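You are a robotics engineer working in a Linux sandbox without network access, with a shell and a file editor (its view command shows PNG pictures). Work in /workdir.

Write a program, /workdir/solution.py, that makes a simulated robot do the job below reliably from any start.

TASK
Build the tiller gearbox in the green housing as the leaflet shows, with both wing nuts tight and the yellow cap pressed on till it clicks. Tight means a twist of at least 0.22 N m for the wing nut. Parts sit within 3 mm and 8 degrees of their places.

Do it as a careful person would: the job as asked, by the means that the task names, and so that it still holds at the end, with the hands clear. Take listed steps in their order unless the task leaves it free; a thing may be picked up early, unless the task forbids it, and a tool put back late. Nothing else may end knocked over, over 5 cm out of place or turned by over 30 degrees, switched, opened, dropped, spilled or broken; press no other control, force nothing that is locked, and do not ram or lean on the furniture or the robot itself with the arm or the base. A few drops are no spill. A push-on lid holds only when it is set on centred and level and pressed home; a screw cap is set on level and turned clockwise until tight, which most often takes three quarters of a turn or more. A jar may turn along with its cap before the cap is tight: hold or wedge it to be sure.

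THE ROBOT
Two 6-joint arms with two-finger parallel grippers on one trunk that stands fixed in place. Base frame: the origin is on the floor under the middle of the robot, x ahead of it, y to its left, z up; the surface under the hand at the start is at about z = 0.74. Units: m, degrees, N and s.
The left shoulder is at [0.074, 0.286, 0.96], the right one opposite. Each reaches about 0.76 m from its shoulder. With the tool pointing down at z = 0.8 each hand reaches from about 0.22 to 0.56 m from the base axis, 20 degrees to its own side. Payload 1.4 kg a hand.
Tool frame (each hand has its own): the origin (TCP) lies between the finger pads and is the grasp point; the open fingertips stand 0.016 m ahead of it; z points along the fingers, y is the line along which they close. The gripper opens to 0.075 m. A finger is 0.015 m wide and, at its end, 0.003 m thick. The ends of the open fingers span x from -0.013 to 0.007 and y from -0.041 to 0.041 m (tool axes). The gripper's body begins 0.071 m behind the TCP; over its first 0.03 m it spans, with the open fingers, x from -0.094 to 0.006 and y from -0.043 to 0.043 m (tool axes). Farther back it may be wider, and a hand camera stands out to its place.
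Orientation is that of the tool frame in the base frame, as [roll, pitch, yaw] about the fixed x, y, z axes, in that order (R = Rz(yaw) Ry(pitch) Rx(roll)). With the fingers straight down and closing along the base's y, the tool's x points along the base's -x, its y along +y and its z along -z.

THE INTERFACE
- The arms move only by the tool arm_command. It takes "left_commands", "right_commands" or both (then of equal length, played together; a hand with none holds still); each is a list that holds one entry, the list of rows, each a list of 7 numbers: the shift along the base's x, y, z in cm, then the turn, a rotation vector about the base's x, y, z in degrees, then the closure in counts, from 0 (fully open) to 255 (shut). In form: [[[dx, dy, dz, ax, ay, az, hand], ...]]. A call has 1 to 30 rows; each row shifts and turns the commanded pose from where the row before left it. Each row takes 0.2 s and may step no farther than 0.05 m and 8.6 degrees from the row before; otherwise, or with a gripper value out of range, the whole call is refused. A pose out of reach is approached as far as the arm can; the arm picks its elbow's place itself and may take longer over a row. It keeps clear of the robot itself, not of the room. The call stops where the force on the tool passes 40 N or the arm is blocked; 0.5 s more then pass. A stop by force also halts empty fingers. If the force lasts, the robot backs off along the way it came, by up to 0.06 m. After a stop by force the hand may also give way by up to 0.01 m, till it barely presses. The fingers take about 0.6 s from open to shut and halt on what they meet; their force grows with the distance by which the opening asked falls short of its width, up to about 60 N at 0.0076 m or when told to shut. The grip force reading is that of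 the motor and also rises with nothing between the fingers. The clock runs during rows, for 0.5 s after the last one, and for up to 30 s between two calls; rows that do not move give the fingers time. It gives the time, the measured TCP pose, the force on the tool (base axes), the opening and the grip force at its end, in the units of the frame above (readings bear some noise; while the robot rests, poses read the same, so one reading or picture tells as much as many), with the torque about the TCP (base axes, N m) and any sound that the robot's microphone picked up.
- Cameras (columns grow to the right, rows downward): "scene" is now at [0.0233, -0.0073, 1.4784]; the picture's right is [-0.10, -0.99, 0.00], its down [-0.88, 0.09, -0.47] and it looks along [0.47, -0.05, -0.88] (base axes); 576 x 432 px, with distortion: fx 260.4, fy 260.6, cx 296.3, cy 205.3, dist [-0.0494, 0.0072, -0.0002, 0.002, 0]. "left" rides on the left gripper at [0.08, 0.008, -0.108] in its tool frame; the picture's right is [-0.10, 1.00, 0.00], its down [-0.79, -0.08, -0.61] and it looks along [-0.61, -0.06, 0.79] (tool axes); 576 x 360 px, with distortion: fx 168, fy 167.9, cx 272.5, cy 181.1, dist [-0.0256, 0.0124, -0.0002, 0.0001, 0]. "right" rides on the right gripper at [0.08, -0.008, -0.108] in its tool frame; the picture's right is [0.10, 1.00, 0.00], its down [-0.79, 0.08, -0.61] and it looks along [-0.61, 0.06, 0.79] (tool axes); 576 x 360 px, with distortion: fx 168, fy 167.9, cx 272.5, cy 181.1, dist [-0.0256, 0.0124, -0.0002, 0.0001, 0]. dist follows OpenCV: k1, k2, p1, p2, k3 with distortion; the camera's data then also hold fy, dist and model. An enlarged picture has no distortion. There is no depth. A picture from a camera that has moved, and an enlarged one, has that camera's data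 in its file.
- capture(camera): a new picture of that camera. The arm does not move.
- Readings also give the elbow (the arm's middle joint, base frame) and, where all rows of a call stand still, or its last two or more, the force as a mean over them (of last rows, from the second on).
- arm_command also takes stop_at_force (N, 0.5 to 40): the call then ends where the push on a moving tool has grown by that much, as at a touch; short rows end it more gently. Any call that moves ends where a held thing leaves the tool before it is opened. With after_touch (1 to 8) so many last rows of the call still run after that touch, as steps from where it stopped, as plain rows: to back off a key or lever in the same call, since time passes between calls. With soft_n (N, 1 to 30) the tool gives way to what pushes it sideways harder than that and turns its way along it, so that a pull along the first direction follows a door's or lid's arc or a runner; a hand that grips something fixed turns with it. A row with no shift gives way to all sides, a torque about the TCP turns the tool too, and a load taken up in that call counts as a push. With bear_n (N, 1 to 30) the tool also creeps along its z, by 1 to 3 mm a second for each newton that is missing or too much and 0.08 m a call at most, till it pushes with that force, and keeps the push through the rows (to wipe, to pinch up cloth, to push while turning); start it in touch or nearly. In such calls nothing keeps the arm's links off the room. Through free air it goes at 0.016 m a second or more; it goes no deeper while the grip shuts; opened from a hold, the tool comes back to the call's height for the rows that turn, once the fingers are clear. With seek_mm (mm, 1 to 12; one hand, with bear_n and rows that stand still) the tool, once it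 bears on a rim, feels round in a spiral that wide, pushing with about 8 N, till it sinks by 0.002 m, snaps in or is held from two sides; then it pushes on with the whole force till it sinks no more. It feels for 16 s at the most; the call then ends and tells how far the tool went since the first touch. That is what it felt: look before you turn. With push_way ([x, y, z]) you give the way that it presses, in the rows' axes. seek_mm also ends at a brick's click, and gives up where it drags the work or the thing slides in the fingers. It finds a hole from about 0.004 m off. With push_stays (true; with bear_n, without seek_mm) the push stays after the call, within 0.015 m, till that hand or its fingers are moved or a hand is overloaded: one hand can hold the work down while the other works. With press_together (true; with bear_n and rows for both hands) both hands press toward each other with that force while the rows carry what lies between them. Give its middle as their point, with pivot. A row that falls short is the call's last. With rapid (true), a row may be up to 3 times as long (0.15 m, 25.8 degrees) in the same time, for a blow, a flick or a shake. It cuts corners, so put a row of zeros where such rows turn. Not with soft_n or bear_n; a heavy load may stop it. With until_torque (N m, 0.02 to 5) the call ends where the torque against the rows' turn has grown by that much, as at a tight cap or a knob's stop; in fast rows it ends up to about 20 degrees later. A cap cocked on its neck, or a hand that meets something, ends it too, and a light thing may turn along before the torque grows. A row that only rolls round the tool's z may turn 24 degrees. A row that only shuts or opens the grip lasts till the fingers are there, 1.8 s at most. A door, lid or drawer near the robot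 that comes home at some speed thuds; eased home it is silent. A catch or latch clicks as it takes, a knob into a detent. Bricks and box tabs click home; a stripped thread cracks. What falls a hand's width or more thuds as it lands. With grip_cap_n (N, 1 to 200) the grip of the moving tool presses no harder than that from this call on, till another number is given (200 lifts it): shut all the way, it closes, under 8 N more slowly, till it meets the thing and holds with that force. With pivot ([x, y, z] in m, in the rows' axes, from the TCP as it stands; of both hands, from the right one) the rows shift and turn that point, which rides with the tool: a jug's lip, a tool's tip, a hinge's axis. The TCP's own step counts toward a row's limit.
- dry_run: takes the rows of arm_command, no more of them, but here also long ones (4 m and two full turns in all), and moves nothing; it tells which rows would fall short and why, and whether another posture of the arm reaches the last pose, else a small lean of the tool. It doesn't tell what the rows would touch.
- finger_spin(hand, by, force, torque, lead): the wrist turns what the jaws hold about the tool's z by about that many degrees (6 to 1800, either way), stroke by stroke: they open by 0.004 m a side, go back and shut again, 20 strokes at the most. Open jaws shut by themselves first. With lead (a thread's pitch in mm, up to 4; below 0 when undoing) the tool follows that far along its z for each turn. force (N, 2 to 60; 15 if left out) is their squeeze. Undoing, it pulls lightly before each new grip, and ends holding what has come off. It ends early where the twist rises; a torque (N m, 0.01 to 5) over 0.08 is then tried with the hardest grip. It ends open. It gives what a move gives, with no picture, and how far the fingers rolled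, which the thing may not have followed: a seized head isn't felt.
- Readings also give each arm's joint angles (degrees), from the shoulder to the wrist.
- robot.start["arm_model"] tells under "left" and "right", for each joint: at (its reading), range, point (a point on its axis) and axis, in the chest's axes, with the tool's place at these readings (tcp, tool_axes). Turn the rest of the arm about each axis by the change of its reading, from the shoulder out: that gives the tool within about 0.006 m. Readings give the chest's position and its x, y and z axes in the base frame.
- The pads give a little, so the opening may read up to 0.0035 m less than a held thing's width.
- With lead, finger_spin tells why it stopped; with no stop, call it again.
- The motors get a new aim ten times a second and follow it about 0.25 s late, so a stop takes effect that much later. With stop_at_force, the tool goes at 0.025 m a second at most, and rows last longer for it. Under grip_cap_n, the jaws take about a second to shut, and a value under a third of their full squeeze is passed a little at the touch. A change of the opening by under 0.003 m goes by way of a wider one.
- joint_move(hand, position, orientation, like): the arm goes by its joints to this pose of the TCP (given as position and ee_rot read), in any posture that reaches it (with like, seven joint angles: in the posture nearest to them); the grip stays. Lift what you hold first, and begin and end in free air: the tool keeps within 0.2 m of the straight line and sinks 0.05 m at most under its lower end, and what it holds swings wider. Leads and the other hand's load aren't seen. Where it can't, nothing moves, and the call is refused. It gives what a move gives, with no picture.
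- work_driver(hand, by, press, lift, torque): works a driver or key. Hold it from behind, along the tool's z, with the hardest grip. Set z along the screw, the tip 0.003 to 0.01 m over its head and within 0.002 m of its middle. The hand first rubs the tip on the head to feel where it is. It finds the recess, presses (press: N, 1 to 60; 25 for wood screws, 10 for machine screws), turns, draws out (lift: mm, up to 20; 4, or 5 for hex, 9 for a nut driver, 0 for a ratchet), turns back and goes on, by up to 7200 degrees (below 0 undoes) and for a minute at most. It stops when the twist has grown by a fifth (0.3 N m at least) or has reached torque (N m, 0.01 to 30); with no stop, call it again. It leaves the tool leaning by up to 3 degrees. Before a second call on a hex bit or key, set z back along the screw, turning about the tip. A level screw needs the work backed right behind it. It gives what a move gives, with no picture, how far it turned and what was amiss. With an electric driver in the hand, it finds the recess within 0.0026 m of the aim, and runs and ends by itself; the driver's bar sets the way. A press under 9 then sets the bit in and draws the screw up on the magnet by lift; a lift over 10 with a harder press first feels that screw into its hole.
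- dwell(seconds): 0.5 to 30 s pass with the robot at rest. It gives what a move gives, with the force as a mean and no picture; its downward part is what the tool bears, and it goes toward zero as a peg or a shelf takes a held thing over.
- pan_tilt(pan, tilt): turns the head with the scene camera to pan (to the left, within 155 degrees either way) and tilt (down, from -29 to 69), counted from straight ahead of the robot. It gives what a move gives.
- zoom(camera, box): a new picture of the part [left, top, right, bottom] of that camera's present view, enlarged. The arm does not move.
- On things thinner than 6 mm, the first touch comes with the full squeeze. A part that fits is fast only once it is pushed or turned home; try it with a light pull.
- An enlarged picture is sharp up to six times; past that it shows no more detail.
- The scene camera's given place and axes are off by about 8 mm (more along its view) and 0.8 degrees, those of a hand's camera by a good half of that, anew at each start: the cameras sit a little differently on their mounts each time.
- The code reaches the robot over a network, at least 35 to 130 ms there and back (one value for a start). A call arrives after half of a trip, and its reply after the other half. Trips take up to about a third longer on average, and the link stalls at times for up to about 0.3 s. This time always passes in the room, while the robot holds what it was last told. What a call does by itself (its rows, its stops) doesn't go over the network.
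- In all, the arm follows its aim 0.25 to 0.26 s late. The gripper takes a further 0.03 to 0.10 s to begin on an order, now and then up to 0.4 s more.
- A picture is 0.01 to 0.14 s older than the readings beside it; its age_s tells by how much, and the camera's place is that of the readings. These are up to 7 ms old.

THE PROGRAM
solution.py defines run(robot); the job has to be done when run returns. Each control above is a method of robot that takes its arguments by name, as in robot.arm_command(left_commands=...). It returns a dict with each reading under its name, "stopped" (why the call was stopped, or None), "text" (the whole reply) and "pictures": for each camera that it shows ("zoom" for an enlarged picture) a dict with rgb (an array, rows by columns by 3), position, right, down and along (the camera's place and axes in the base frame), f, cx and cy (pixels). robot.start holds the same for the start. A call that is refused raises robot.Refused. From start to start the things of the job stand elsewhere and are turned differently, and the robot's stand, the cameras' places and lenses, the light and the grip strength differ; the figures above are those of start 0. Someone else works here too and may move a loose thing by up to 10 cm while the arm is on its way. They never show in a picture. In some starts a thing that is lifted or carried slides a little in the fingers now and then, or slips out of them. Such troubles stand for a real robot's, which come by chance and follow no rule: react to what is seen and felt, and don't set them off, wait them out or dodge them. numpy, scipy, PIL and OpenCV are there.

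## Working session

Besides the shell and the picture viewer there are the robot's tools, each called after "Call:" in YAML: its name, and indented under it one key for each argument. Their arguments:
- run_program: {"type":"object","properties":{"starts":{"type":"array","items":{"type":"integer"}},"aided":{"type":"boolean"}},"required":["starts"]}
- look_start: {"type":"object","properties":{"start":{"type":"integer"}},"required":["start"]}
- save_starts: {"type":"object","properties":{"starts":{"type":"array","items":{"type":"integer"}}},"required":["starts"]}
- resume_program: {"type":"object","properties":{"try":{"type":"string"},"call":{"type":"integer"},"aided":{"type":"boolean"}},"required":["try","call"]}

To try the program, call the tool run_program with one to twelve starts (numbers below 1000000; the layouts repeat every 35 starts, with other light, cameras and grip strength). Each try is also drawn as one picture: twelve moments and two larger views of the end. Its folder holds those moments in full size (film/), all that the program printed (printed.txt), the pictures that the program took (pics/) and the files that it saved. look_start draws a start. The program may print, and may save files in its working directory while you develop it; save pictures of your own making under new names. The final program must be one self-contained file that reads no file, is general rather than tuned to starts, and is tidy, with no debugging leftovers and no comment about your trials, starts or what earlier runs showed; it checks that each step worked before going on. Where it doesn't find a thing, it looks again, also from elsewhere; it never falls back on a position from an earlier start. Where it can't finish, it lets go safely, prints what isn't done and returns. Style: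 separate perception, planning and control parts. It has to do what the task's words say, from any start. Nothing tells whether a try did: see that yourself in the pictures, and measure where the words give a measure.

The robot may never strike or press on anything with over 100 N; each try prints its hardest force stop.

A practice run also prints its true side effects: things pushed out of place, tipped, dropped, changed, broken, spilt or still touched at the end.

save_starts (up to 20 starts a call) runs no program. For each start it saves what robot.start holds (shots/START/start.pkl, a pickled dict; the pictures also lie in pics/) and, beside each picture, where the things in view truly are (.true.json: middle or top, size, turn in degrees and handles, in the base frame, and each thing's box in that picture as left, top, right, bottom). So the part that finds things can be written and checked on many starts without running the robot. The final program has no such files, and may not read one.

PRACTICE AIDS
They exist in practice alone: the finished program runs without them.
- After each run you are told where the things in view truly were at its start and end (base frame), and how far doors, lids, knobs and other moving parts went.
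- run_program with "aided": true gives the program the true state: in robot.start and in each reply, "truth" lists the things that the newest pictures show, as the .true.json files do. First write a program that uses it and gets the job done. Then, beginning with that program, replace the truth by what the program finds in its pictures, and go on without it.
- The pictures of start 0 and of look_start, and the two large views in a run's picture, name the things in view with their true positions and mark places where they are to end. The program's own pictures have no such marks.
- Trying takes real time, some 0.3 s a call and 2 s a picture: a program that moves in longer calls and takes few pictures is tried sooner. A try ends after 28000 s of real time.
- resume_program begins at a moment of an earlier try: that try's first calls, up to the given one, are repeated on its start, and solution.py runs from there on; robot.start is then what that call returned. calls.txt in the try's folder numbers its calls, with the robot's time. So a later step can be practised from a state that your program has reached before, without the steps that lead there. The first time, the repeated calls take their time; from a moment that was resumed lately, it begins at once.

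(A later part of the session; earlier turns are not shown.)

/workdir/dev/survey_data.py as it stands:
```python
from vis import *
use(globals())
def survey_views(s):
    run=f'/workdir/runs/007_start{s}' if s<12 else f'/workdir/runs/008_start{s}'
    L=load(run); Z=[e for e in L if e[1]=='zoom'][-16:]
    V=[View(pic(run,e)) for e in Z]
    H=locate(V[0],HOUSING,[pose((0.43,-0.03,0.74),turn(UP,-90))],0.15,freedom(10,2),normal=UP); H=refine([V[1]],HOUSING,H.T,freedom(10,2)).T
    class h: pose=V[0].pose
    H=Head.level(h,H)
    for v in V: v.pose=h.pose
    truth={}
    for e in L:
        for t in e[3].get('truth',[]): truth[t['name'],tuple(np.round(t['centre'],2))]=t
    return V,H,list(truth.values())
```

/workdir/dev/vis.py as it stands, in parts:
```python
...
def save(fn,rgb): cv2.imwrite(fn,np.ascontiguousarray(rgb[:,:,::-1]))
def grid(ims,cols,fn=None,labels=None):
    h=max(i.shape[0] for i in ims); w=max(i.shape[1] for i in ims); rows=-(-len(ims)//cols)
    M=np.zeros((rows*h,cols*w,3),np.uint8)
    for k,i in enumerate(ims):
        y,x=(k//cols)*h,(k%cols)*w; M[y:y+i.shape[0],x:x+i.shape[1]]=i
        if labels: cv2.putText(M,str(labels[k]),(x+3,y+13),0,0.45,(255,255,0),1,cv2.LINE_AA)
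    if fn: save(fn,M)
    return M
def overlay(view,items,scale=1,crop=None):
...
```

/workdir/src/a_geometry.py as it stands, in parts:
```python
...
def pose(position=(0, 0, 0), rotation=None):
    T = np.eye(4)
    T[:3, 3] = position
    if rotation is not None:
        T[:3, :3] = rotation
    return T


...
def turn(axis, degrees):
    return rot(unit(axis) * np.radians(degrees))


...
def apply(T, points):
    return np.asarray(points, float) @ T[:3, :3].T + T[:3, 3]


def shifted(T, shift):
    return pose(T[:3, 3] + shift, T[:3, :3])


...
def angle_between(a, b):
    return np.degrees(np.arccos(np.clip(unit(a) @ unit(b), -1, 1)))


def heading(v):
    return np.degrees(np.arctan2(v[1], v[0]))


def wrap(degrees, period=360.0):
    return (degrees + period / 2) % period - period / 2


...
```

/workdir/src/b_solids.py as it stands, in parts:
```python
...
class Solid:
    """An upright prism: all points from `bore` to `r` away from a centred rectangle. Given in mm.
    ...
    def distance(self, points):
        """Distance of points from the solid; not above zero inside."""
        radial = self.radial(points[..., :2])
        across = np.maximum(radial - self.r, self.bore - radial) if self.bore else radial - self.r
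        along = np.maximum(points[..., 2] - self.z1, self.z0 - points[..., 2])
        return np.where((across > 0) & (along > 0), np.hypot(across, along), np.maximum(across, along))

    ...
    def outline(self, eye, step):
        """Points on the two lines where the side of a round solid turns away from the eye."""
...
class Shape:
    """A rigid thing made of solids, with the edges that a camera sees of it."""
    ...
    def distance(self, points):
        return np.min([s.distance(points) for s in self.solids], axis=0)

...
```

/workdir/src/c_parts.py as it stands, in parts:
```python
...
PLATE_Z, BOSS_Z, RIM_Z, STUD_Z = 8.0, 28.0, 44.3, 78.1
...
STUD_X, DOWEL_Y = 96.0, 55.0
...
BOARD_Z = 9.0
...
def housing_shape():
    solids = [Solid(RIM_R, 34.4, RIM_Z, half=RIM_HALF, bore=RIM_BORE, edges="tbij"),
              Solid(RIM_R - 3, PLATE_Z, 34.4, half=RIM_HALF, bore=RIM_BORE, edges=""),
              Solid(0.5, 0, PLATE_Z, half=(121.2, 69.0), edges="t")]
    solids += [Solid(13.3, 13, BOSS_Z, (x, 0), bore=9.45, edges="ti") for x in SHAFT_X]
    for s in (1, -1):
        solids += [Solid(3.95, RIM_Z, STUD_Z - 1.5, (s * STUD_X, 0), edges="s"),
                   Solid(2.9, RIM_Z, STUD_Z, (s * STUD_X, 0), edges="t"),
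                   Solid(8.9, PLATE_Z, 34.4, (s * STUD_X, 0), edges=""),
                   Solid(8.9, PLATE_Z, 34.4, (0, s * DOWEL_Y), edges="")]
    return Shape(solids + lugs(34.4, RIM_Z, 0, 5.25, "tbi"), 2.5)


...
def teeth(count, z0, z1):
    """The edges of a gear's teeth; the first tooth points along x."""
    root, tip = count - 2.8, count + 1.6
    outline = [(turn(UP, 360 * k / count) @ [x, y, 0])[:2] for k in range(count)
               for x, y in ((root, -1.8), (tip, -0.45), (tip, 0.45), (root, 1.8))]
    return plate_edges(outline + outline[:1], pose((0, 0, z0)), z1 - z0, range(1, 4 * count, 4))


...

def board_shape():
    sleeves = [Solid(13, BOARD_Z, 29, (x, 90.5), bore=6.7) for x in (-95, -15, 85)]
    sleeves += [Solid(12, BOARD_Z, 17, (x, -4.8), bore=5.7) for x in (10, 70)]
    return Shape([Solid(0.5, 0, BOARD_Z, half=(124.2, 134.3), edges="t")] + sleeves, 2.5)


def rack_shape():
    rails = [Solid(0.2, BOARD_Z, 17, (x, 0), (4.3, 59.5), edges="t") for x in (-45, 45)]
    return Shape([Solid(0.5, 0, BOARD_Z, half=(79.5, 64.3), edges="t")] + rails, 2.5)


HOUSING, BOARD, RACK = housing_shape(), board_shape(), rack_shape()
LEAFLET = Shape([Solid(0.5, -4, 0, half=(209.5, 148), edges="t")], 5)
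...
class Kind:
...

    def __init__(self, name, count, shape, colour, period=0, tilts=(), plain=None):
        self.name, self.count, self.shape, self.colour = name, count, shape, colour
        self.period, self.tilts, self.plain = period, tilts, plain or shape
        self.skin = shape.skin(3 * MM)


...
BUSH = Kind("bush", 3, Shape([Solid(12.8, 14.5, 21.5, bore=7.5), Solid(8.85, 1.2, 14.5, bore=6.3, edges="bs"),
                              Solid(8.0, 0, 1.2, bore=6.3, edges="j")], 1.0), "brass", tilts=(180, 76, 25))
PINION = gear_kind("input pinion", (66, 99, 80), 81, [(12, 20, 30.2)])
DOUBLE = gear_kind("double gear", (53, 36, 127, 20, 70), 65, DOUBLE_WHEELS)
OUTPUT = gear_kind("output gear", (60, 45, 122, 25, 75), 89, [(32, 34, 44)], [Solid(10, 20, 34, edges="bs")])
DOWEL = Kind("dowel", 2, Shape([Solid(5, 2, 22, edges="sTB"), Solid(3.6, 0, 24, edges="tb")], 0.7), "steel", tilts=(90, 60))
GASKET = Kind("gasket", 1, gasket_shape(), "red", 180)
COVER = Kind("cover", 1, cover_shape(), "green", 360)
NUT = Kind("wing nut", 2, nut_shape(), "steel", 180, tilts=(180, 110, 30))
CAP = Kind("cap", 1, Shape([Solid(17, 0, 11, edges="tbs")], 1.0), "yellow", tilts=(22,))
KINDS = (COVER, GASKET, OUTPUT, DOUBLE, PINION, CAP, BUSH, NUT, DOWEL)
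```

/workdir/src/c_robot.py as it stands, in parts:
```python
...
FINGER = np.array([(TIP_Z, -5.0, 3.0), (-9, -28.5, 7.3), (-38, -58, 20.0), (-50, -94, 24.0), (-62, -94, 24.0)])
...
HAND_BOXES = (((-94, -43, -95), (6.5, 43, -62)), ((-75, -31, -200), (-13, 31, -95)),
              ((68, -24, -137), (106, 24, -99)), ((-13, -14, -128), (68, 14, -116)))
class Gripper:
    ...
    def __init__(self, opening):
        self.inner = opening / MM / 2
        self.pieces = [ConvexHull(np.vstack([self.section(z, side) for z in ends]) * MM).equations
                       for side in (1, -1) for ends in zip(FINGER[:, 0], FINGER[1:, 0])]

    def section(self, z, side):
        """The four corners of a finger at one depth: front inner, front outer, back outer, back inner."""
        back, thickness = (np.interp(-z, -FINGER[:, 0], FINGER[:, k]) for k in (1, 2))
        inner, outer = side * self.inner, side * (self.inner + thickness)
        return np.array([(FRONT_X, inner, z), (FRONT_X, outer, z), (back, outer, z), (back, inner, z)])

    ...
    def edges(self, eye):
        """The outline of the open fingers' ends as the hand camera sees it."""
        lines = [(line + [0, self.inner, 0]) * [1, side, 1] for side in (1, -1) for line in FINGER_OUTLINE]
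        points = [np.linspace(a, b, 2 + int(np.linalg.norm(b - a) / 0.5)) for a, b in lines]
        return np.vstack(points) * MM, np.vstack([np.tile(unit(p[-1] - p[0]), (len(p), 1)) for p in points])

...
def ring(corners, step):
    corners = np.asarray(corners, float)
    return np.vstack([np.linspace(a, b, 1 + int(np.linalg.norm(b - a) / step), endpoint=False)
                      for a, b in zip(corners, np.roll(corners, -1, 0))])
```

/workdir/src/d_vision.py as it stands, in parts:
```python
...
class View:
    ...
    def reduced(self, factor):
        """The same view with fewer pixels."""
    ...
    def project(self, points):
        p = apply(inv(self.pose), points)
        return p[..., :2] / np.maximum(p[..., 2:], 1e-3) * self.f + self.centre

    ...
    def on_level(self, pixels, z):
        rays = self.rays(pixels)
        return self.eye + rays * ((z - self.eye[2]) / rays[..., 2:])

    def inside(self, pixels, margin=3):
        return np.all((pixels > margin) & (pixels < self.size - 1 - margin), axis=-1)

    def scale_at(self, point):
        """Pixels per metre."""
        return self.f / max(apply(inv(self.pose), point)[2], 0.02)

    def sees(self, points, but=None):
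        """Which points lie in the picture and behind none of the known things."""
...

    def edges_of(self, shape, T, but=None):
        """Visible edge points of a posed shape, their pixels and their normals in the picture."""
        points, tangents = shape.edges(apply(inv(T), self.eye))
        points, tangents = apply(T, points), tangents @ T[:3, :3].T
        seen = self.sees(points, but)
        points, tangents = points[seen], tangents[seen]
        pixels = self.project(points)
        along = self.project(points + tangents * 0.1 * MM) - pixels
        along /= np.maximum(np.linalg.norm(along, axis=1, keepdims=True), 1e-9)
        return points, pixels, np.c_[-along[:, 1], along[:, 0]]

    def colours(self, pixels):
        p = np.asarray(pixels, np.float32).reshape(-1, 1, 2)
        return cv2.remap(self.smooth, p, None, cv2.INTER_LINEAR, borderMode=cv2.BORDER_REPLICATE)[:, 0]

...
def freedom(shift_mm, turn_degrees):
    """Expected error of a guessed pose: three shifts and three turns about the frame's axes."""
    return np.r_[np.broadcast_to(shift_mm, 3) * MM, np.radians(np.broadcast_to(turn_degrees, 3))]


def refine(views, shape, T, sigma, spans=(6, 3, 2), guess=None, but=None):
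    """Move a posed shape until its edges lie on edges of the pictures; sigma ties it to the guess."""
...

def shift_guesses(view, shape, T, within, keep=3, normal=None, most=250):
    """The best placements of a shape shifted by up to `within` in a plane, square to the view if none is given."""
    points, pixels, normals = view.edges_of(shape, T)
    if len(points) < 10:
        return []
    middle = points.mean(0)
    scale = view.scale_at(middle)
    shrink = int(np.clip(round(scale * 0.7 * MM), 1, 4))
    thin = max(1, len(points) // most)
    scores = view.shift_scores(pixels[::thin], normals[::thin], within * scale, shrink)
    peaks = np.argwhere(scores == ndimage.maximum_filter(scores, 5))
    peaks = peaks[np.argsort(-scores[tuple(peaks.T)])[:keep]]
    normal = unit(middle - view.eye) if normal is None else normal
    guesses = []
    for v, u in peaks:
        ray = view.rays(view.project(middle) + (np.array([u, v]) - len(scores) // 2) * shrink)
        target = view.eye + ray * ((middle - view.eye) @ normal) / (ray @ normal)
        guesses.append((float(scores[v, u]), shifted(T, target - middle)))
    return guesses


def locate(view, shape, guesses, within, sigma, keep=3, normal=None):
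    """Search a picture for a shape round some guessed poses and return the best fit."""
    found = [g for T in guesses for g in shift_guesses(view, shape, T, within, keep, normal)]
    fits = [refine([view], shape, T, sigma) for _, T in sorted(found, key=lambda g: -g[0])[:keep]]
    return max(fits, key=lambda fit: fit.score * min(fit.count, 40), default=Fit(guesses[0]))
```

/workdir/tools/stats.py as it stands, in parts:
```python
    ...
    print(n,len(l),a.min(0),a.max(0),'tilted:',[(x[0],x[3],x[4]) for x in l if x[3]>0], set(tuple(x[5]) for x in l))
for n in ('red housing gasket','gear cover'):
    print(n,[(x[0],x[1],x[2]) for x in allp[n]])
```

View /workdir/view/f.png

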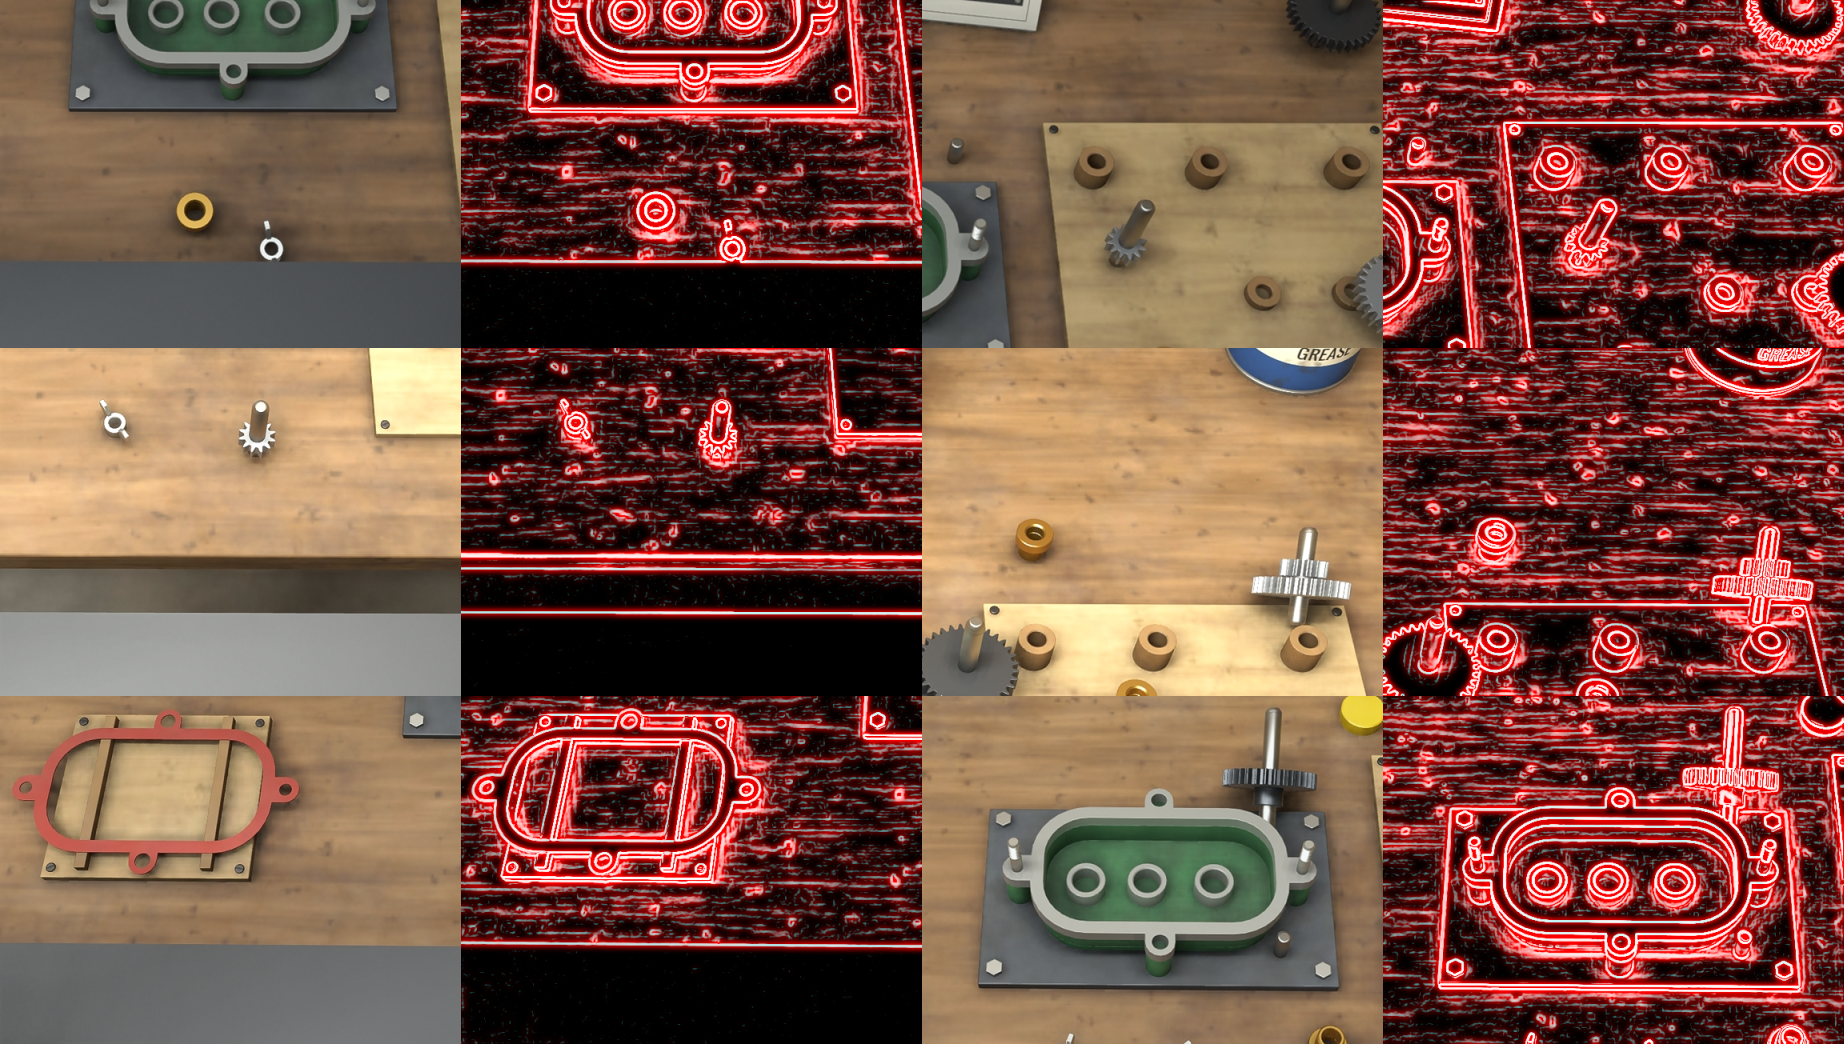

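```bash
cd /workdir; python3 - <<'E'
s=open('src/c_parts.py').read()
s=s.replace('''                   Solid(8.9, PLATE_Z, 34.4, (0, s * DOWEL_Y), edges="")]
''','''                   Solid(8.9, PLATE_Z, 34.4, (0, s * DOWEL_Y), edges="")]
        solids += [Solid(5.6, PLATE_Z, 12, (s * 109.5, y), edges="t") for y in (57.5, -57.5)]
''')
s=s.replace('''    return Shape([Solid(0.5, 0, BOARD_Z, half=(124.2, 134.3), edges="t")] + sleeves, 2.5)
''','''    return Shape(screwed_plate(124.7, 134.8) + sleeves, 2.5)
''')
s=s.replace('''    return Shape([Solid(0.5, 0, BOARD_Z, half=(79.5, 64.3), edges="t")] + rails, 2.5)
''','''    return Shape(screwed_plate(80, 64.8) + rails, 2.5)
''')
s=s.replace('''def board_shape():
''','''def screwed_plate(x, y):
    screws = [Solid(3.7, BOARD_Z, BOARD_Z + 1, (a * (x - 7), b * (y - 7)), edges="t") for a in (1, -1) for b in (1, -1)]
    return [Solid(0.5, 0, BOARD_Z, half=(x - 0.5, y - 0.5), edges="t")] + screws


def board_shape():
''')
open('src/c_parts.py','w').write(s)
E
cat > src/e_scene.py <<'E'


# ======================================================================================
# Perception: what lies where
# ======================================================================================

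class Thing:
    """Something on the bench. Parts have a kind; `seat` is set once a part is built in."""

    def __init__(self, shape, T, kind=None, score=1.0):
        self.shape, self.T, self.kind, self.score = shape, T, kind, score
        self.seat = None

    @property
    def middle(self):
        return apply(self.T, self.shape.middle)

    @property
    def tilt(self):
        return angle_between(self.T[:3, 2], UP)


def clearance(points, things, room=0.0, enough=0.03):
    """How far points stay from the table and from things, less the room each needs; at most `enough`."""
    room = np.broadcast_to(room, len(points))
    least = min(enough, (points[:, 2] - room).min() - TABLE_Z)
    for thing in things:
        shape, local = thing.shape, apply(inv(thing.T), points)
        near = np.maximum(local[:, 2] - shape.top, np.hypot(local[:, 0], local[:, 1]) - shape.radius) - room < least
        if near.any():
            least = min(least, (shape.distance(local[near]) - room[near]).min())
    return least


def colour_name(rgb):
    """What a colour is, among the colours that the parts have; None for wood."""
    r, g, b = np.maximum(rgb, 1)
    if g > 1.15 * r and g > 1.05 * b:
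        return "green"
    if r > 1.6 * g and g < 1.35 * b:
        return "red"
    if b < 0.62 * g and g > 0.79 * r:
        return "yellow"
    if b < 0.55 * g:
        return "brass"
    return "steel" if b > 0.68 * r else None


def surface_colours(view, kind, T):
    """The picture's colours at points of a part's visible surface."""
    points = kind.inside[::max(1, len(kind.inside) // 150)]
    points = apply(T, points)
    points = points[view.sees(points, T)]
    return view.colours(view.project(points)) if len(points) else np.zeros((0, 3))


def seeds(view, things):
    """Pixels at which something shows that is none of the known things, each with its strength."""
    scale = view.scale_at(view.on_level(view.size / 2, TABLE_Z)) * MM
    small = view.reduced(round(scale / 1.6, 1))
    scale *= small.f / view.f
    free = np.ones(small.rgb.shape[:2], np.uint8)
    for thing in things:
        for u, v in small.edges_of(thing.shape, thing.T, thing.T)[1]:
            cv2.circle(free, (round(u), round(v)), round(2.5 * scale), 0, -1)
    xx, xy, yy = (cv2.GaussianBlur((a * b).sum(2) * free, (0, 0), 4 * scale)
                  for a, b in ((small.gx, small.gx), (small.gx, small.gy), (small.gy, small.gy)))
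    corner = np.sqrt(np.maximum(xx + yy - np.hypot(xx - yy, 2 * xy), 0) / 2)
    peaks = np.argwhere((corner == ndimage.maximum_filter(corner, round(22 * scale))) & (corner > 1.3))
    return [(corner[v, u], (np.array([u, v]) + 0.5) * view.f / small.f - 0.5) for v, u in peaks]
E
cat > dev/t1.py <<'E'
from survey_data import *
import time
FLAT=freedom((10,10,0.1),(.1,.1,2))
ims=[]
for s in range(12):
    V,H,truth=survey_views(s)
    B=locate(V[3],BOARD,[H@pose((0.286,-0.015,0))],0.1,FLAT,normal=UP); B=refine(V[4:],BOARD,B.T,FLAT)
    R=locate(V[2],RACK,[H@pose((-0.3,-0.12,0))],0.1,FLAT,normal=UP)
    things=[Thing(HOUSING,H),Thing(BOARD,B.T),Thing(RACK,R.T)]
    best={i:0 for i,t in enumerate(truth) if max(t['size'])<0.1}; other=[]; t0=time.time()
    for k,v in enumerate(V[4:]):
        v.blockers=[(t.shape,t.T) for t in things]; S=seeds(v,things); im=overlay(v,[(t.shape,t.T) for t in things])
        for c,px in S:
            hit=[i for i in best if np.linalg.norm(v.project(truth[i]['centre'])-px)/v.scale_at(truth[i]['centre'])<max(truth[i]['size'])*0.6+0.004]
            for i in hit: best[i]=max(best[i],c)
            p=v.on_level(px,0.75)
            if not hit and p[0]<H[0,3]+0.2 and p[1]<H[1,3]+0.2 and p[1]>-0.6: other.append(round(float(c),1))
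            cv2.putText(im,f'{c:.1f}',(int(px[0])+6,int(px[1])),0,0.5,(255,255,255)); cv2.circle(im,(int(px[0]),int(px[1])),5,(255,0,0),2)
        if s==7 and k in (1,5,6): ims.append(im)
    print(s,round(time.time()-t0,1),round(B.score,2),round(R.score,2),[(truth[i]['name'][:4],round(float(c),1)) for i,c in best.items() if c<6],len(other),sorted(other)[::-1][:30:3])
grid(ims,3,'view/f.png')
E
rm -f view/*; python3 dev/t1.py
```

```text
0 1.8 0.67 0.49 [] 291 [15.8, 12.8, 10.0, 7.9, 6.9, 6.3, 5.5, 4.5, 4.1, 3.9]
1 1.8 0.66 0.47 [] 301 [14.9, 9.6, 7.6, 5.9, 5.3, 4.9, 4.7, 4.4, 4.1, 4.0]
2 1.8 0.67 0.48 [('flan', 0.0)] 291 [14.7, 12.2, 10.8, 8.3, 7.0, 5.6, 5.3, 5.3, 4.6, 4.3]
3 1.7 0.71 0.48 [] 324 [16.0, 11.6, 7.4, 6.7, 6.2, 5.8, 5.5, 5.4, 4.6, 4.5]
4 1.7 0.62 0.37 [('dowe', 4.0)] 236 [14.2, 12.3, 11.3, 10.5, 8.1, 6.8, 5.8, 4.4, 4.2, 4.0]
5 1.8 0.68 0.41 [('yell', 5.1)] 277 [24.5, 13.4, 12.6, 10.3, 7.8, 6.0, 5.6, 5.2, 4.6, 4.3]
6 1.9 0.68 0.49 [] 262 [14.4, 9.9, 6.8, 5.9, 5.2, 4.4, 4.0, 3.3, 3.1, 3.0]
7 1.7 0.6 0.37 [] 273 [15.1, 11.9, 11.7, 9.4, 8.2, 7.4, 7.1, 6.0, 5.1, 4.8]
8 2.3 0.69 0.48 [] 312 [13.4, 12.5, 10.2, 7.3, 5.1, 4.7, 4.6, 4.4, 4.0, 3.8]
9 2.5 0.66 0.47 [] 290 [14.9, 13.0, 7.2, 5.8, 5.5, 5.3, 5.0, 4.6, 4.5, 4.3]
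10 2.6 0.65 0.48 [] 308 [25.8, 21.4, 18.9, 10.8, 9.2, 8.2, 6.4, 5.9, 5.6, 4.9]
11 2.6 0.64 0.49 [] 305 [21.8, 9.7, 8.4, 6.8, 6.2, 6.0, 5.5, 4.9, 4.5, 4.3]
```

View /workdir/view/f.png

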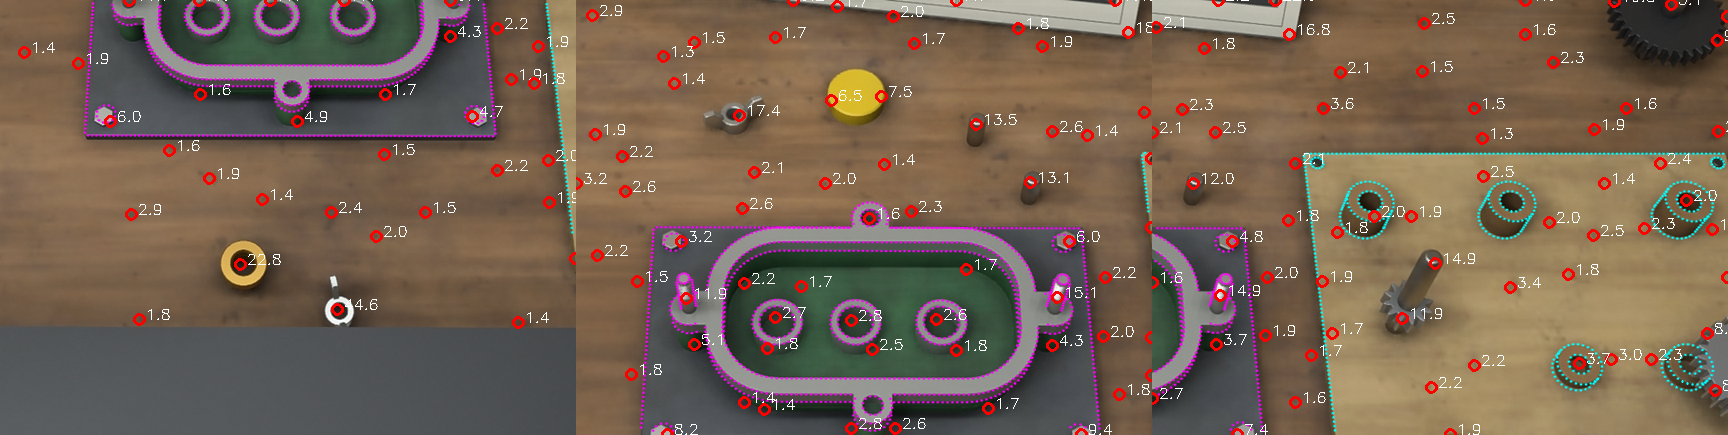

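```bash
cd /workdir; sed -i 's/Solid(5.6, PLATE_Z, 12, (s \* 109.5, y), edges="t") for y in (57.5, -57.5)/Solid(5.8, PLATE_Z, 11.5, (s * 110.8, y), edges="t") for y in (58.5, -58.5)/' src/c_parts.py; cat > dev/t1.py <<'E'
from survey_data import *
import collections
pts=collections.defaultdict(list)
plot=np.full((700,1500,3),255,np.uint8)
cols={'flan':(200,120,0),'inpu':(0,0,255),'doub':(0,150,255),'outp':(0,0,0),'dowe':(150,0,255),'wing':(0,200,200),'yell':(220,220,0),'gear':(0,160,0),'table':(255,0,0),'board':(255,150,200),'red ':(120,0,0)}
for s in range(12):
    V,H,truth=survey_views(s)
    rim=apply(H,np.array([(x,y,44.3) for x in range(-45,46,5) for y in (44.5,-44.5)])*MM); white=np.median(V[1].colours(V[1].project(rim)),0); print(s,white,end='; ')
    def add(name,P):
        v=max(V[4:],key=lambda v:-np.abs(v.project(P.mean(0))-v.size/2).max()); c=v.colours(v.project(P))/white
        for r,g,b in c:
            x,y=np.log(r/g+1e-3),np.log(g/max(b,1e-2)+1e-3); cv2.circle(plot,(int(400+x*900),int(600-y*330)),2,cols[name],-1)
    rng=np.random.default_rng(0)
    for t in truth:
        n=t['name'][:4]; c=np.array(t['centre'])
        if t.get('tilt') or 'leaf' in t['name']: continue
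        a=rng.uniform(0,6.28,14); ring=np.c_[np.cos(a),np.sin(a),0*a]
        if n=='flan': add(n,c+ring*0.010+[0,0,0.0107])
        if n=='yell': add(n,c+ring*0.01+[0,0,0.005])
        if n=='doub': add(n,c+ring*0.022+[0,0,-0.0025])
        if n=='outp': add(n,c+ring*0.02)
        if n in('inpu','dowe'): add(n,c+np.c_[ring[:,:2]*0.002,np.linspace(-1,1,14)*t['size'][2]/2])
        if n=='wing': add(n,c+ring*0.006+[0,0,0.0015])
        if n=='gear': add(n,c+ring*0.025)
    add('table',apply(H,np.c_[rng.uniform(-.1,.1,20),rng.uniform(-.16,-.1,20),np.zeros(20)]))
    add('board',apply(H,np.c_[rng.uniform(.2,.4,20),rng.uniform(-.14,-.1,20),np.zeros(20)]))
for i,(n,c) in enumerate(cols.items()): cv2.putText(plot,n,(1350,30+20*i),0,0.6,c,2)
for k in range(-4,12): cv2.putText(plot,f'{k/10:.1f}',(400+k*90-10,690),0,0.4,(0,0,0)); cv2.line(plot,(400+k*90,0),(400+k*90,680),(220,220,220))
for k in range(-2,18,2): cv2.putText(plot,f'{k/10:.1f}',(5,600-k*33),0,0.4,(0,0,0)); cv2.line(plot,(30,600-k*33),(1340,600-k*33),(220,220,220))
save('view/f.png',plot)
E
rm -f view/*; python3 dev/t1.py
```

```text
0 [183.744 179.852 175.036]; 1 [247.265 243.66  232.657]; 2 [184.024 183.586 173.335]; 3 [201.208 190.6   169.586]; 4 [182.625 180.    174.581]; 5 [173.341 168.465 158.732]; 6 [185.703 175.943 168.192]; 7 [148.755 150.6   145.248]; 8 [173.471 170.75  161.587]; 9 [171.518 167.453 151.231]; 10 [211.92  206.201 192.041]; 11 [250.807 249.793 235.189]; 
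```

View /workdir/view/f.png

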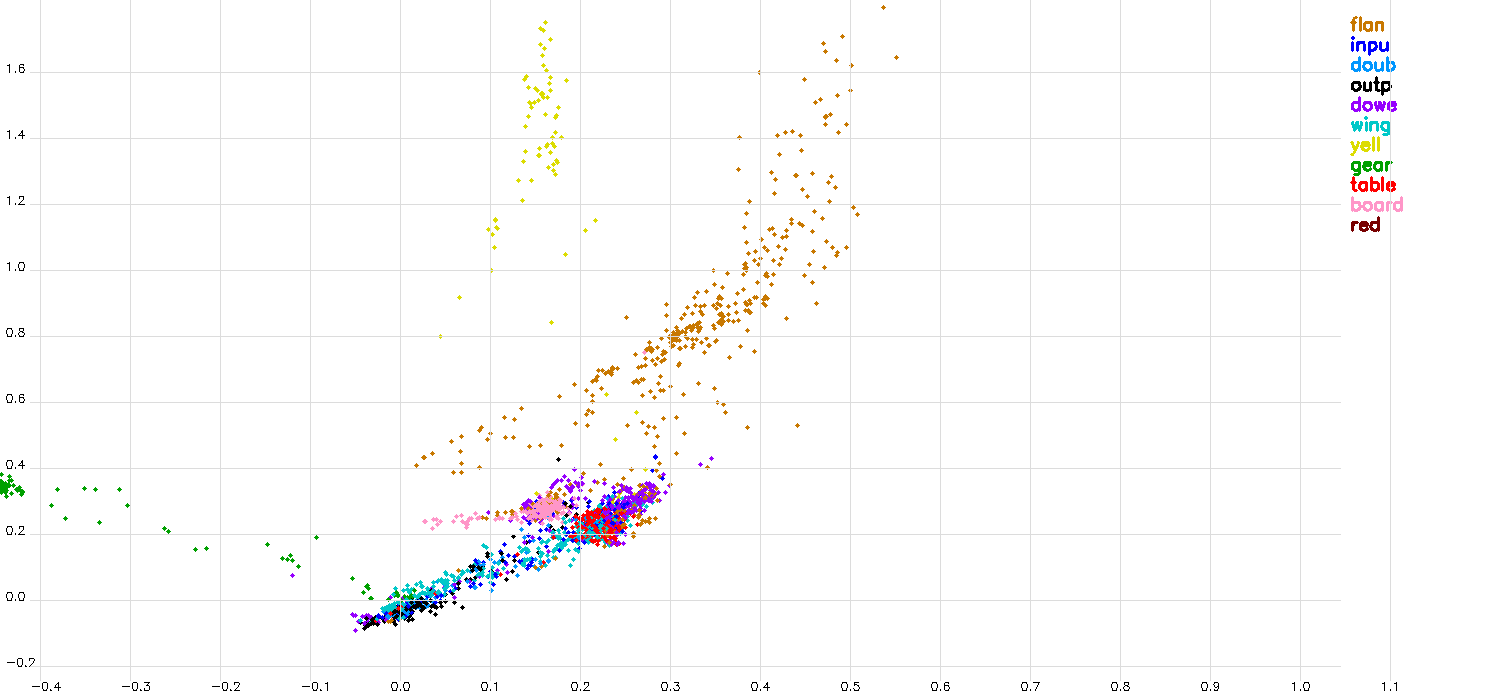

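```bash
cd /workdir; python3 - <<'E'
s=open('src/e_scene.py').read()
s=s[:s.index('def colour_name')]+'''def colour_shares(view, outline):
    """The share of each of the parts' colours among the pixels inside an outline."""
    mask = np.zeros(view.rgb.shape[:2], np.uint8)
    cv2.fillConvexPoly(mask, cv2.convexHull(np.round(outline).astype(np.int32)), 1)
    r, g, b = np.log(np.vstack([view.smooth[mask > 0], [1, 1, 1]]) + 2).T
    warm, deep = r - g, g - b
    yellow, green = deep > 0.55 + 3 * np.maximum(warm, 0.05), warm < -0.15
    brass, red = (deep > 0.56) & ~yellow & ~green, (warm > 0.5) & (deep < 0.4)
    return dict(yellow=yellow.mean(), green=green.mean(), brass=brass.mean(), red=red.mean(),
                steel=1 - (yellow | brass | red).mean())


def seeds(view, things):
    """Pixels at which something shows that is none of the known things, each with its strength."""
    scale = view.scale_at(view.on_level(view.size / 2, TABLE_Z)) * MM
    small = view.reduced(round(scale / 1.6, 1))
    scale *= small.f / view.f
    free = np.ones(small.rgb.shape[:2], np.uint8)
    for thing in things:
        for u, v in small.edges_of(thing.shape, thing.T, thing.T)[1]:
            cv2.circle(free, (round(u), round(v)), round(2.5 * scale), 0, -1)
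        for s in thing.shape.solids:
            if not s.half.any() or thing.shape in (COVER.shape, LEAFLET):
                rims = np.vstack([s.rim(s.r + 2 * MM, z, 5 * MM)[0] for z in (s.z0, s.z1)])
                cv2.fillConvexPoly(free, cv2.convexHull(small.project(apply(thing.T, rims)).astype(np.int32)), 0)
    for shape, T in view.blockers:
        if isinstance(shape, Gripper):
            for points in shape.corners:
                cv2.fillConvexPoly(free, cv2.convexHull(small.project(apply(T, points)).astype(np.int32)), 0)
    free = cv2.erode(free, np.ones((3, 3)))
    xx, xy, yy = (cv2.GaussianBlur((a * b).sum(2) * free, (0, 0), 4 * scale)
                  for a, b in ((small.gx, small.gx), (small.gx, small.gy), (small.gy, small.gy)))
    corner = np.sqrt(np.maximum(xx + yy - np.hypot(xx - yy, 2 * xy), 0) / 2)
    peaks = np.argwhere((corner == ndimage.maximum_filter(corner, round(22 * scale))) & (corner > 3.3))
    return [(corner[v, u], (np.array([u, v]) + 0.5) * view.f / small.f - 0.5) for v, u in peaks]


def attitudes(kind, tilt):
    """The orientations to try for a part whose axis leans by tilt."""
    level = tilt in (0, 180)
    step = np.degrees((4.5 if kind.plain is kind.shape else 8) * MM / kind.shape.reach)
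    headings = [0] if level else np.arange(0, 180 if kind is DOWEL and tilt == 90 else 360, step)
    spins = [0] if kind.period < 90 else np.arange(0, kind.period, step) if level else (0, 90)
    return [turn(UP, a) @ turn([0, 1, 0], tilt) @ turn(UP, spin) for a in headings for spin in spins]


def fit_part(views, kind, T, sigma, but=None, spans=(4, 3, 2)):
    """Refine a part's pose; a gear is tried at several turns of its teeth."""
    spins = np.arange(3) * kind.period / 3 if kind.plain is not kind.shape else [0]
    return max((refine(views, kind.shape, T @ pose(rotation=turn(UP, spin)), sigma, spans, but=but) for spin in spins),
               key=lambda fit: fit.score)


def find_part(view, kind, guesses, within, sigma, but=None, keep=3):
    """Search a picture for a part round guessed poses: first in a coarse copy, then in full detail."""
    scale = view.scale_at(guesses[0][:3, 3]) * MM
    small = view.reduced(round(scale / (1.9 if kind.plain is kind.shape else 0.75), 1))
    fit = locate(small, kind.plain, guesses, within, sigma, keep, UP, but)
    if small is view or fit.score < 0.25:
        return fit
    return fit_part([view], kind, fit.T, sigma, but, (int(np.clip(1.5 * view.f / small.f, 4, 8)), 3, 2))


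class Bench:
    """All that is known to be on the bench."""

    FLAT = freedom((10, 10, 0.2), (0.1, 0.1, 3))

    def __init__(self, housing):
        self.housing = Thing(HOUSING, housing)
        self.fixed, self.parts = [self.housing], []

    @property
    def things(self):
        return self.fixed + self.parts

    def missing(self, kind):
        return kind.count - sum(part.kind is kind for part in self.parts)

    def furnish(self, view, but=()):
        """Tell a view what may hide things in it."""
        view.blockers = [b for b in view.blockers if isinstance(b[0], Gripper)]
        view.blockers += [(thing.shape, thing.T) for thing in self.things if thing not in but]
        return view

    def on_bench(self, point):
        x, y = apply(inv(self.housing.T), point)[:2]
        return -0.56 < x < 0.62 and -0.3 < y < 0.28 and point[0] > 0.13

    def rested(self, kind, T, eye):
        """The pose slid along the line of sight until the part rests on something; None if it cannot be there."""
        points = apply(T, kind.skin)
        sight = eye - points.mean(0)
        for height in np.arange(0, 20, 1.5) * MM:
            shift = sight / sight[2] * (TABLE_Z + height - points[:, 2].min())
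            if clearance(points + shift, self.things) > -1.2 * MM:
                return shifted(T, shift)
        return None

    def try_seed(self, view, kind, pixel, tilt):
        """The part of one kind that best explains a spot in a picture, or None."""
        ring_of_pixels = pixel + np.array([(1, 0), (0, 1), (-1, 0), (0, -1)]) * 0.014 * view.scale_at(view.on_level(pixel, TABLE_Z))
        if colour_shares(view, ring_of_pixels)[kind.colour] < 0.06:
            return None
        guesses = []
        for R in attitudes(kind, tilt):
            height = -((kind.skin - kind.shape.middle) @ R[2]).min()
            guesses.append(pose(view.on_level(pixel, TABLE_Z + 4 * MM + height) - R @ kind.shape.middle, R))
        lean = 1.5 if tilt in (0, 180) else 10
        fit = find_part(view, kind, guesses, kind.shape.reach + 3 * MM, freedom((8, 8, 3), (lean, lean, 10)))
        if fit.score < 0.3:
            return None
        T = self.rested(kind, fit.T, view.eye)
        pixels = view.edges_of(kind.shape, fit.T)[1]
        if T is None or len(pixels) < 10 or colour_shares(view, pixels)[kind.colour] < (0.7 if kind.colour == "steel" else 0.3):
            return None
        shown = len(pixels) / len(kind.shape.edges(apply(inv(fit.T), view.eye))[0])
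        return Thing(kind.shape, T, kind, fit.score * min(1.0, 0.45 + 0.8 * shown))

    def open_seeds(self, views):
        """The unexplained spots on the bench, strongest first, each in the picture that shows it best."""
        found = []
        for view in views:
            for strength, pixel in seeds(self.furnish(view), self.things):
                point = view.on_level(pixel, TABLE_Z + 0.02)
                offsets = [np.abs(v.project(point) / v.size - 0.5).max() for v in views]
                if self.on_bench(point) and np.abs(pixel / view.size - 0.5).max() < max(min(offsets) + 0.01, 0.3):
                    found.append((strength, view, pixel))
        return sorted(found, key=lambda seed: -seed[0])

    def detect(self, views):
        """Add the small parts that the pictures show and that are not known yet."""
        spots = self.open_seeds(views)
        for kind in SMALL_KINDS + (BUSH, CAP):
            doubtful = []
            for tilt in (0, *kind.tilts):
                for _, view, pixel in spots:
                    if self.missing(kind) > 0 and self.furnish(view).sees(view.on_level(pixel, TABLE_Z + 0.03)[None])[0]:
                        doubtful += filter(None, [self.try_seed(view, kind, pixel, tilt)])
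                        if doubtful and doubtful[-1].score > kind.sure:
                            self.parts.append(doubtful.pop())
            for part in sorted(doubtful, key=lambda part: -part.score):
                apart = clearance(apply(part.T, kind.skin), self.parts) > -1.5 * MM
                if self.missing(kind) > 0 and part.score > 0.75 * kind.sure and apart:
                    self.parts.append(part)
            if doubtful or not self.missing(kind):
                spots = self.open_seeds(views)
'''
open('src/e_scene.py','w').write(s)
s=open('src/d_vision.py').read()
s=s.replace("def shift_guesses(view, shape, T, within, keep=3, normal=None, most=250):","def shift_guesses(view, shape, T, within, keep=3, normal=None, but=None, most=250):")
s=s.replace("    points, pixels, normals = view.edges_of(shape, T)\n    if len(points) < 10:","    points, pixels, normals = view.edges_of(shape, T, hidden=False)\n    if len(points) < 10:")
s=s.replace("def shift_guesses(view, shape, T, within, keep=3, normal=None, but=None, most=250):","def shift_guesses(view, shape, T, within, keep=3, normal=None, most=250):")
s=s.replace("    def edges_of(self, shape, T, but=None):\n        \"\"\"Visible edge points of a posed shape, their pixels and their normals in the picture.\"\"\"","    def edges_of(self, shape, T, but=None, hidden=True):\n        \"\"\"Edge points of a posed shape, their pixels and normals; with hidden, less those behind other things.\"\"\"")
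s=s.replace("        seen = self.sees(points, but)\n        points, tangents","        seen = self.sees(points, but) if hidden else np.ones(len(points), bool)\n        points, tangents")
s=s.replace("def locate(view, shape, guesses, within, sigma, keep=3, normal=None):","def locate(view, shape, guesses, within, sigma, keep=3, normal=None, but=None):")
s=s.replace("refine([view], shape, T, sigma) for _, T","refine([view], shape, T, sigma, but=but) for _, T")
open('src/d_vision.py','w').write(s)
s=open('src/c_robot.py').read()
s=s.replace('''        self.pieces = [ConvexHull(np.vstack([self.section(z, side) for z in ends]) * MM).equations
                       for side in (1, -1) for ends in zip(FINGER[:, 0], FINGER[1:, 0])]
''','''        self.corners = [np.vstack([self.section(z, side) for z in ends]) * MM
                        for side in (1, -1) for ends in zip(FINGER[:, 0], FINGER[1:, 0])]
        self.corners.append(np.array(list(itertools.product(*zip(*HAND_BOXES[0])))) * MM)
        self.pieces = [ConvexHull(corners).equations for corners in self.corners]
''')
open('src/c_robot.py','w').write(s)
s=open('src/c_parts.py').read()
s=s.replace("period=0, tilts=(), plain=None):","period=0, tilts=(), plain=None, sure=0.6):")
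s=s.replace("self.period, self.tilts, self.plain = period, tilts, plain or shape","self.period, self.tilts, self.plain, self.sure = period, tilts, plain or shape, sure")
s=s.replace("KINDS = (COVER, GASKET, OUTPUT, DOUBLE, PINION, CAP, BUSH, NUT, DOWEL)","SMALL_KINDS = (CAP, BUSH, OUTPUT, DOUBLE, PINION, NUT, DOWEL)")
open('src/c_parts.py','w').write(s)
E
cat >> dev/survey_data.py <<'E'
NAMES={'flanged bush':'bush','dowel pin':'dowel','red housing gasket':'gasket','gear cover':'cover','yellow blanking cap':'cap'}
def make_bench(V,H):
    b=Bench(H); FLAT=b.FLAT
    B=locate(V[3],BOARD,[H@pose((0.286,-0.015,0))],0.1,FLAT,normal=UP); B=refine(V[4:],BOARD,B.T,FLAT)
    R=locate(V[2],RACK,[H@pose((-0.3,-0.12,0))],0.1,FLAT,normal=UP)
    b.fixed+=[Thing(BOARD,B.T),Thing(RACK,R.T)]
    fits=[locate(v,LEAFLET,[H@pose((0,0.24,0),turn(UP,a))@pose(rotation=turn([1,0,0],62))@pose((0,0.148,0)) for a in range(-12,13,2)],0.25,freedom((10,10,1),(1,1,3)),normal=UP) for v in V[2:3]]
    L=max(fits,key=lambda f:f.score); L=refine(V[2:4],LEAFLET,L.T,freedom((10,10,1),(2,2,3)))
    b.fixed.append(Thing(LEAFLET,L.T,score=L.score))
    for kind,z,c in ((GASKET,0.757,(-0.3,-0.12)),(COVER,0.74,(-0.3,0.12))):
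        f=locate(V[2],kind.shape,[pose(apply(H,(*c,z-0.74)),R) for R in attitudes(kind,0)],0.15,freedom((10,10,1),(1,1,5)),normal=UP)
        b.parts.append(Thing(kind.shape,f.T,kind,f.score))
    return b
def report(b,truth):
    out=[]; left=list(b.parts)
    for t in truth:
        n=NAMES.get(t['name'],t['name'])
        if 'leaf' in n or 'tin' in n or 'carton' in n: continue
        c=[p for p in left if p.kind.name==n and np.linalg.norm(p.middle-t['centre'])<0.02]
        if not c: out.append(f'MISSED {n} {t["centre"]} {t.get("tilt")}'); continue
        p=c[0]; left.remove(p); d=np.linalg.norm(p.middle-t['centre']-OFFSET[0])
        out.append(f'{n[:3]}{p.score*100:.0f}'+(f'(tilt {p.tilt:.0f}/{t.get("tilt")})' if abs(p.tilt-(t.get("tilt") or 0))>5 else '')+(f'(yaw)' if n=='cover' and abs(wrap(heading(p.T[:3,0])-t['yaw']))>5 else ''))
    return ' '.join(out+[f'FALSE {p.kind.name} {p.middle.round(3)} {p.score:.2f} tilt {p.tilt:.0f}' for p in left])
OFFSET=[0]
E
cat > dev/t1.py <<'E'
from survey_data import *
import time
for s in map(int,sys.argv[1:]):
    V,H,truth=survey_views(s); t0=time.time(); b=make_bench(V,H); t1=time.time()
    b.detect(V[4:])
    print(s,f'{t1-t0:.0f}s {time.time()-t1:.0f}s leaf {b.fixed[-1].score:.2f}',report(b,truth),flush=True)
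E
(OMP_NUM_THREADS=1 python3 dev/t1.py 0 1 2 3 4 5 > /tmp/a.txt 2>&1 &  OMP_NUM_THREADS=1 python3 dev/t1.py 6 7 8 9 10 11 > /tmp/b.txt 2>&1; wait); cat /tmp/a.txt /tmp/b.txt
```

```text
Still running in the background as job /tmp/bash_jobs.1000/65c68a5836b5 (pid 2548).
```

```bash
cat /tmp/a.txt /tmp/b.txt; top -bn1 | head -12
```

```text
0 8s 147s leaf 0.28 bus67 bus60 bus66 inp60 dou64 out64 dow65 dow70 gas76 cov73 win55 MISSED wing nut [0.559, -0.254, 0.749] 0 cap71 FALSE wing nut [ 0.232 -0.153  0.75 ] 0.55 tilt 1
1 8s 167s leaf 0.93 bus66 bus65 bus65 inp67 dou65 out57 dow69 dow66 gas72 cov72 win53 win51 cap72
2 8s 221s leaf 0.93 bus73 MISSED bush [0.521, -0.263, 0.76] 0 bus66 inp55 dou66 out50 MISSED dowel [0.376, -0.103, 0.76] 0 gas76 cov71 win51(tilt 21/0) win59 cap69 dow72 FALSE bush [ 0.302 -0.138  0.763] 0.62 tilt 21 FALSE dowel [0.251 0.339 0.745] 0.63 tilt 93
6 9s 85s leaf 0.93 bus67 bus69 bus63 inp61 dou62 out60 MISSED dowel [0.538, -0.451, 0.761] 0 dow72 gas75 cov74 win60 win54 cap69 FALSE dowel [ 0.55  -0.465  0.752] 0.73 tilt 1
7 8s 192s leaf 0.92 bus66 bus70 bus69 inp60 dou65 out53 dow71 dow67 gas70 cov70 MISSED wing nut [0.515, 0.059, 0.749] 0 win47 cap70 FALSE wing nut [ 0.133 -0.495  0.749] 0.48 tilt 179
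8 7s 160s leaf 0.83 bus67 bus61 bus62 inp66 dou64 out59 dow65 gas74 cov69 win62 win57 cap66 MISSED dowel [0.604, -0.089, 0.752] 0 FALSE dowel [ 0.646 -0.196  0.75 ] 0.58 tilt 51
9 9s 66s leaf 0.93 bus71 bus67 bus65 inp65 dou64 out60 dow69 dow75 gas78 cov73 win57 win57 cap83
top - 19:46:15 up  1:08,  0 users,  load average: 2.17, 1.87, 1.15
Tasks: 78 total, 3 running, 75 sleep, 0 d-sleep, 0 stopped, 0 zombie
%Cpu(s):100.0 us,  0.0 sy,  0.0 ni,  0.0 id,  0.0 wa,  0.0 hi,  0.0 si,  0.0 st 
MiB Mem :   3987.3 total,   2280.0 free,   1543.0 used,    385.3 buff/cache     
MiB Swap:      0.0 total,      0.0 free,      0.0 used.   2444.2 avail Mem 

  PID USER      PR  NI    VIRT    RES    SHR S  %CPU  %MEM     TIME+ COMMAND
 2555 agent     20   0  980800 668716  56864 R 100.0  16.4   9:48.89 python3.13
 2554 agent     20   0  976840 664732  56840 R  95.8  16.3   9:50.16 python3.13
 2677 agent     20   0    8484   5588   3336 R   4.8   0.1   0:00.01 top
    1 root      10 -10   67716  13260   9772 S   0.0   0.3   0:22.34 process_a+
    2 root      20   0       0      0      0 S   0.0   0.0   0:00.00 kthreadd
```

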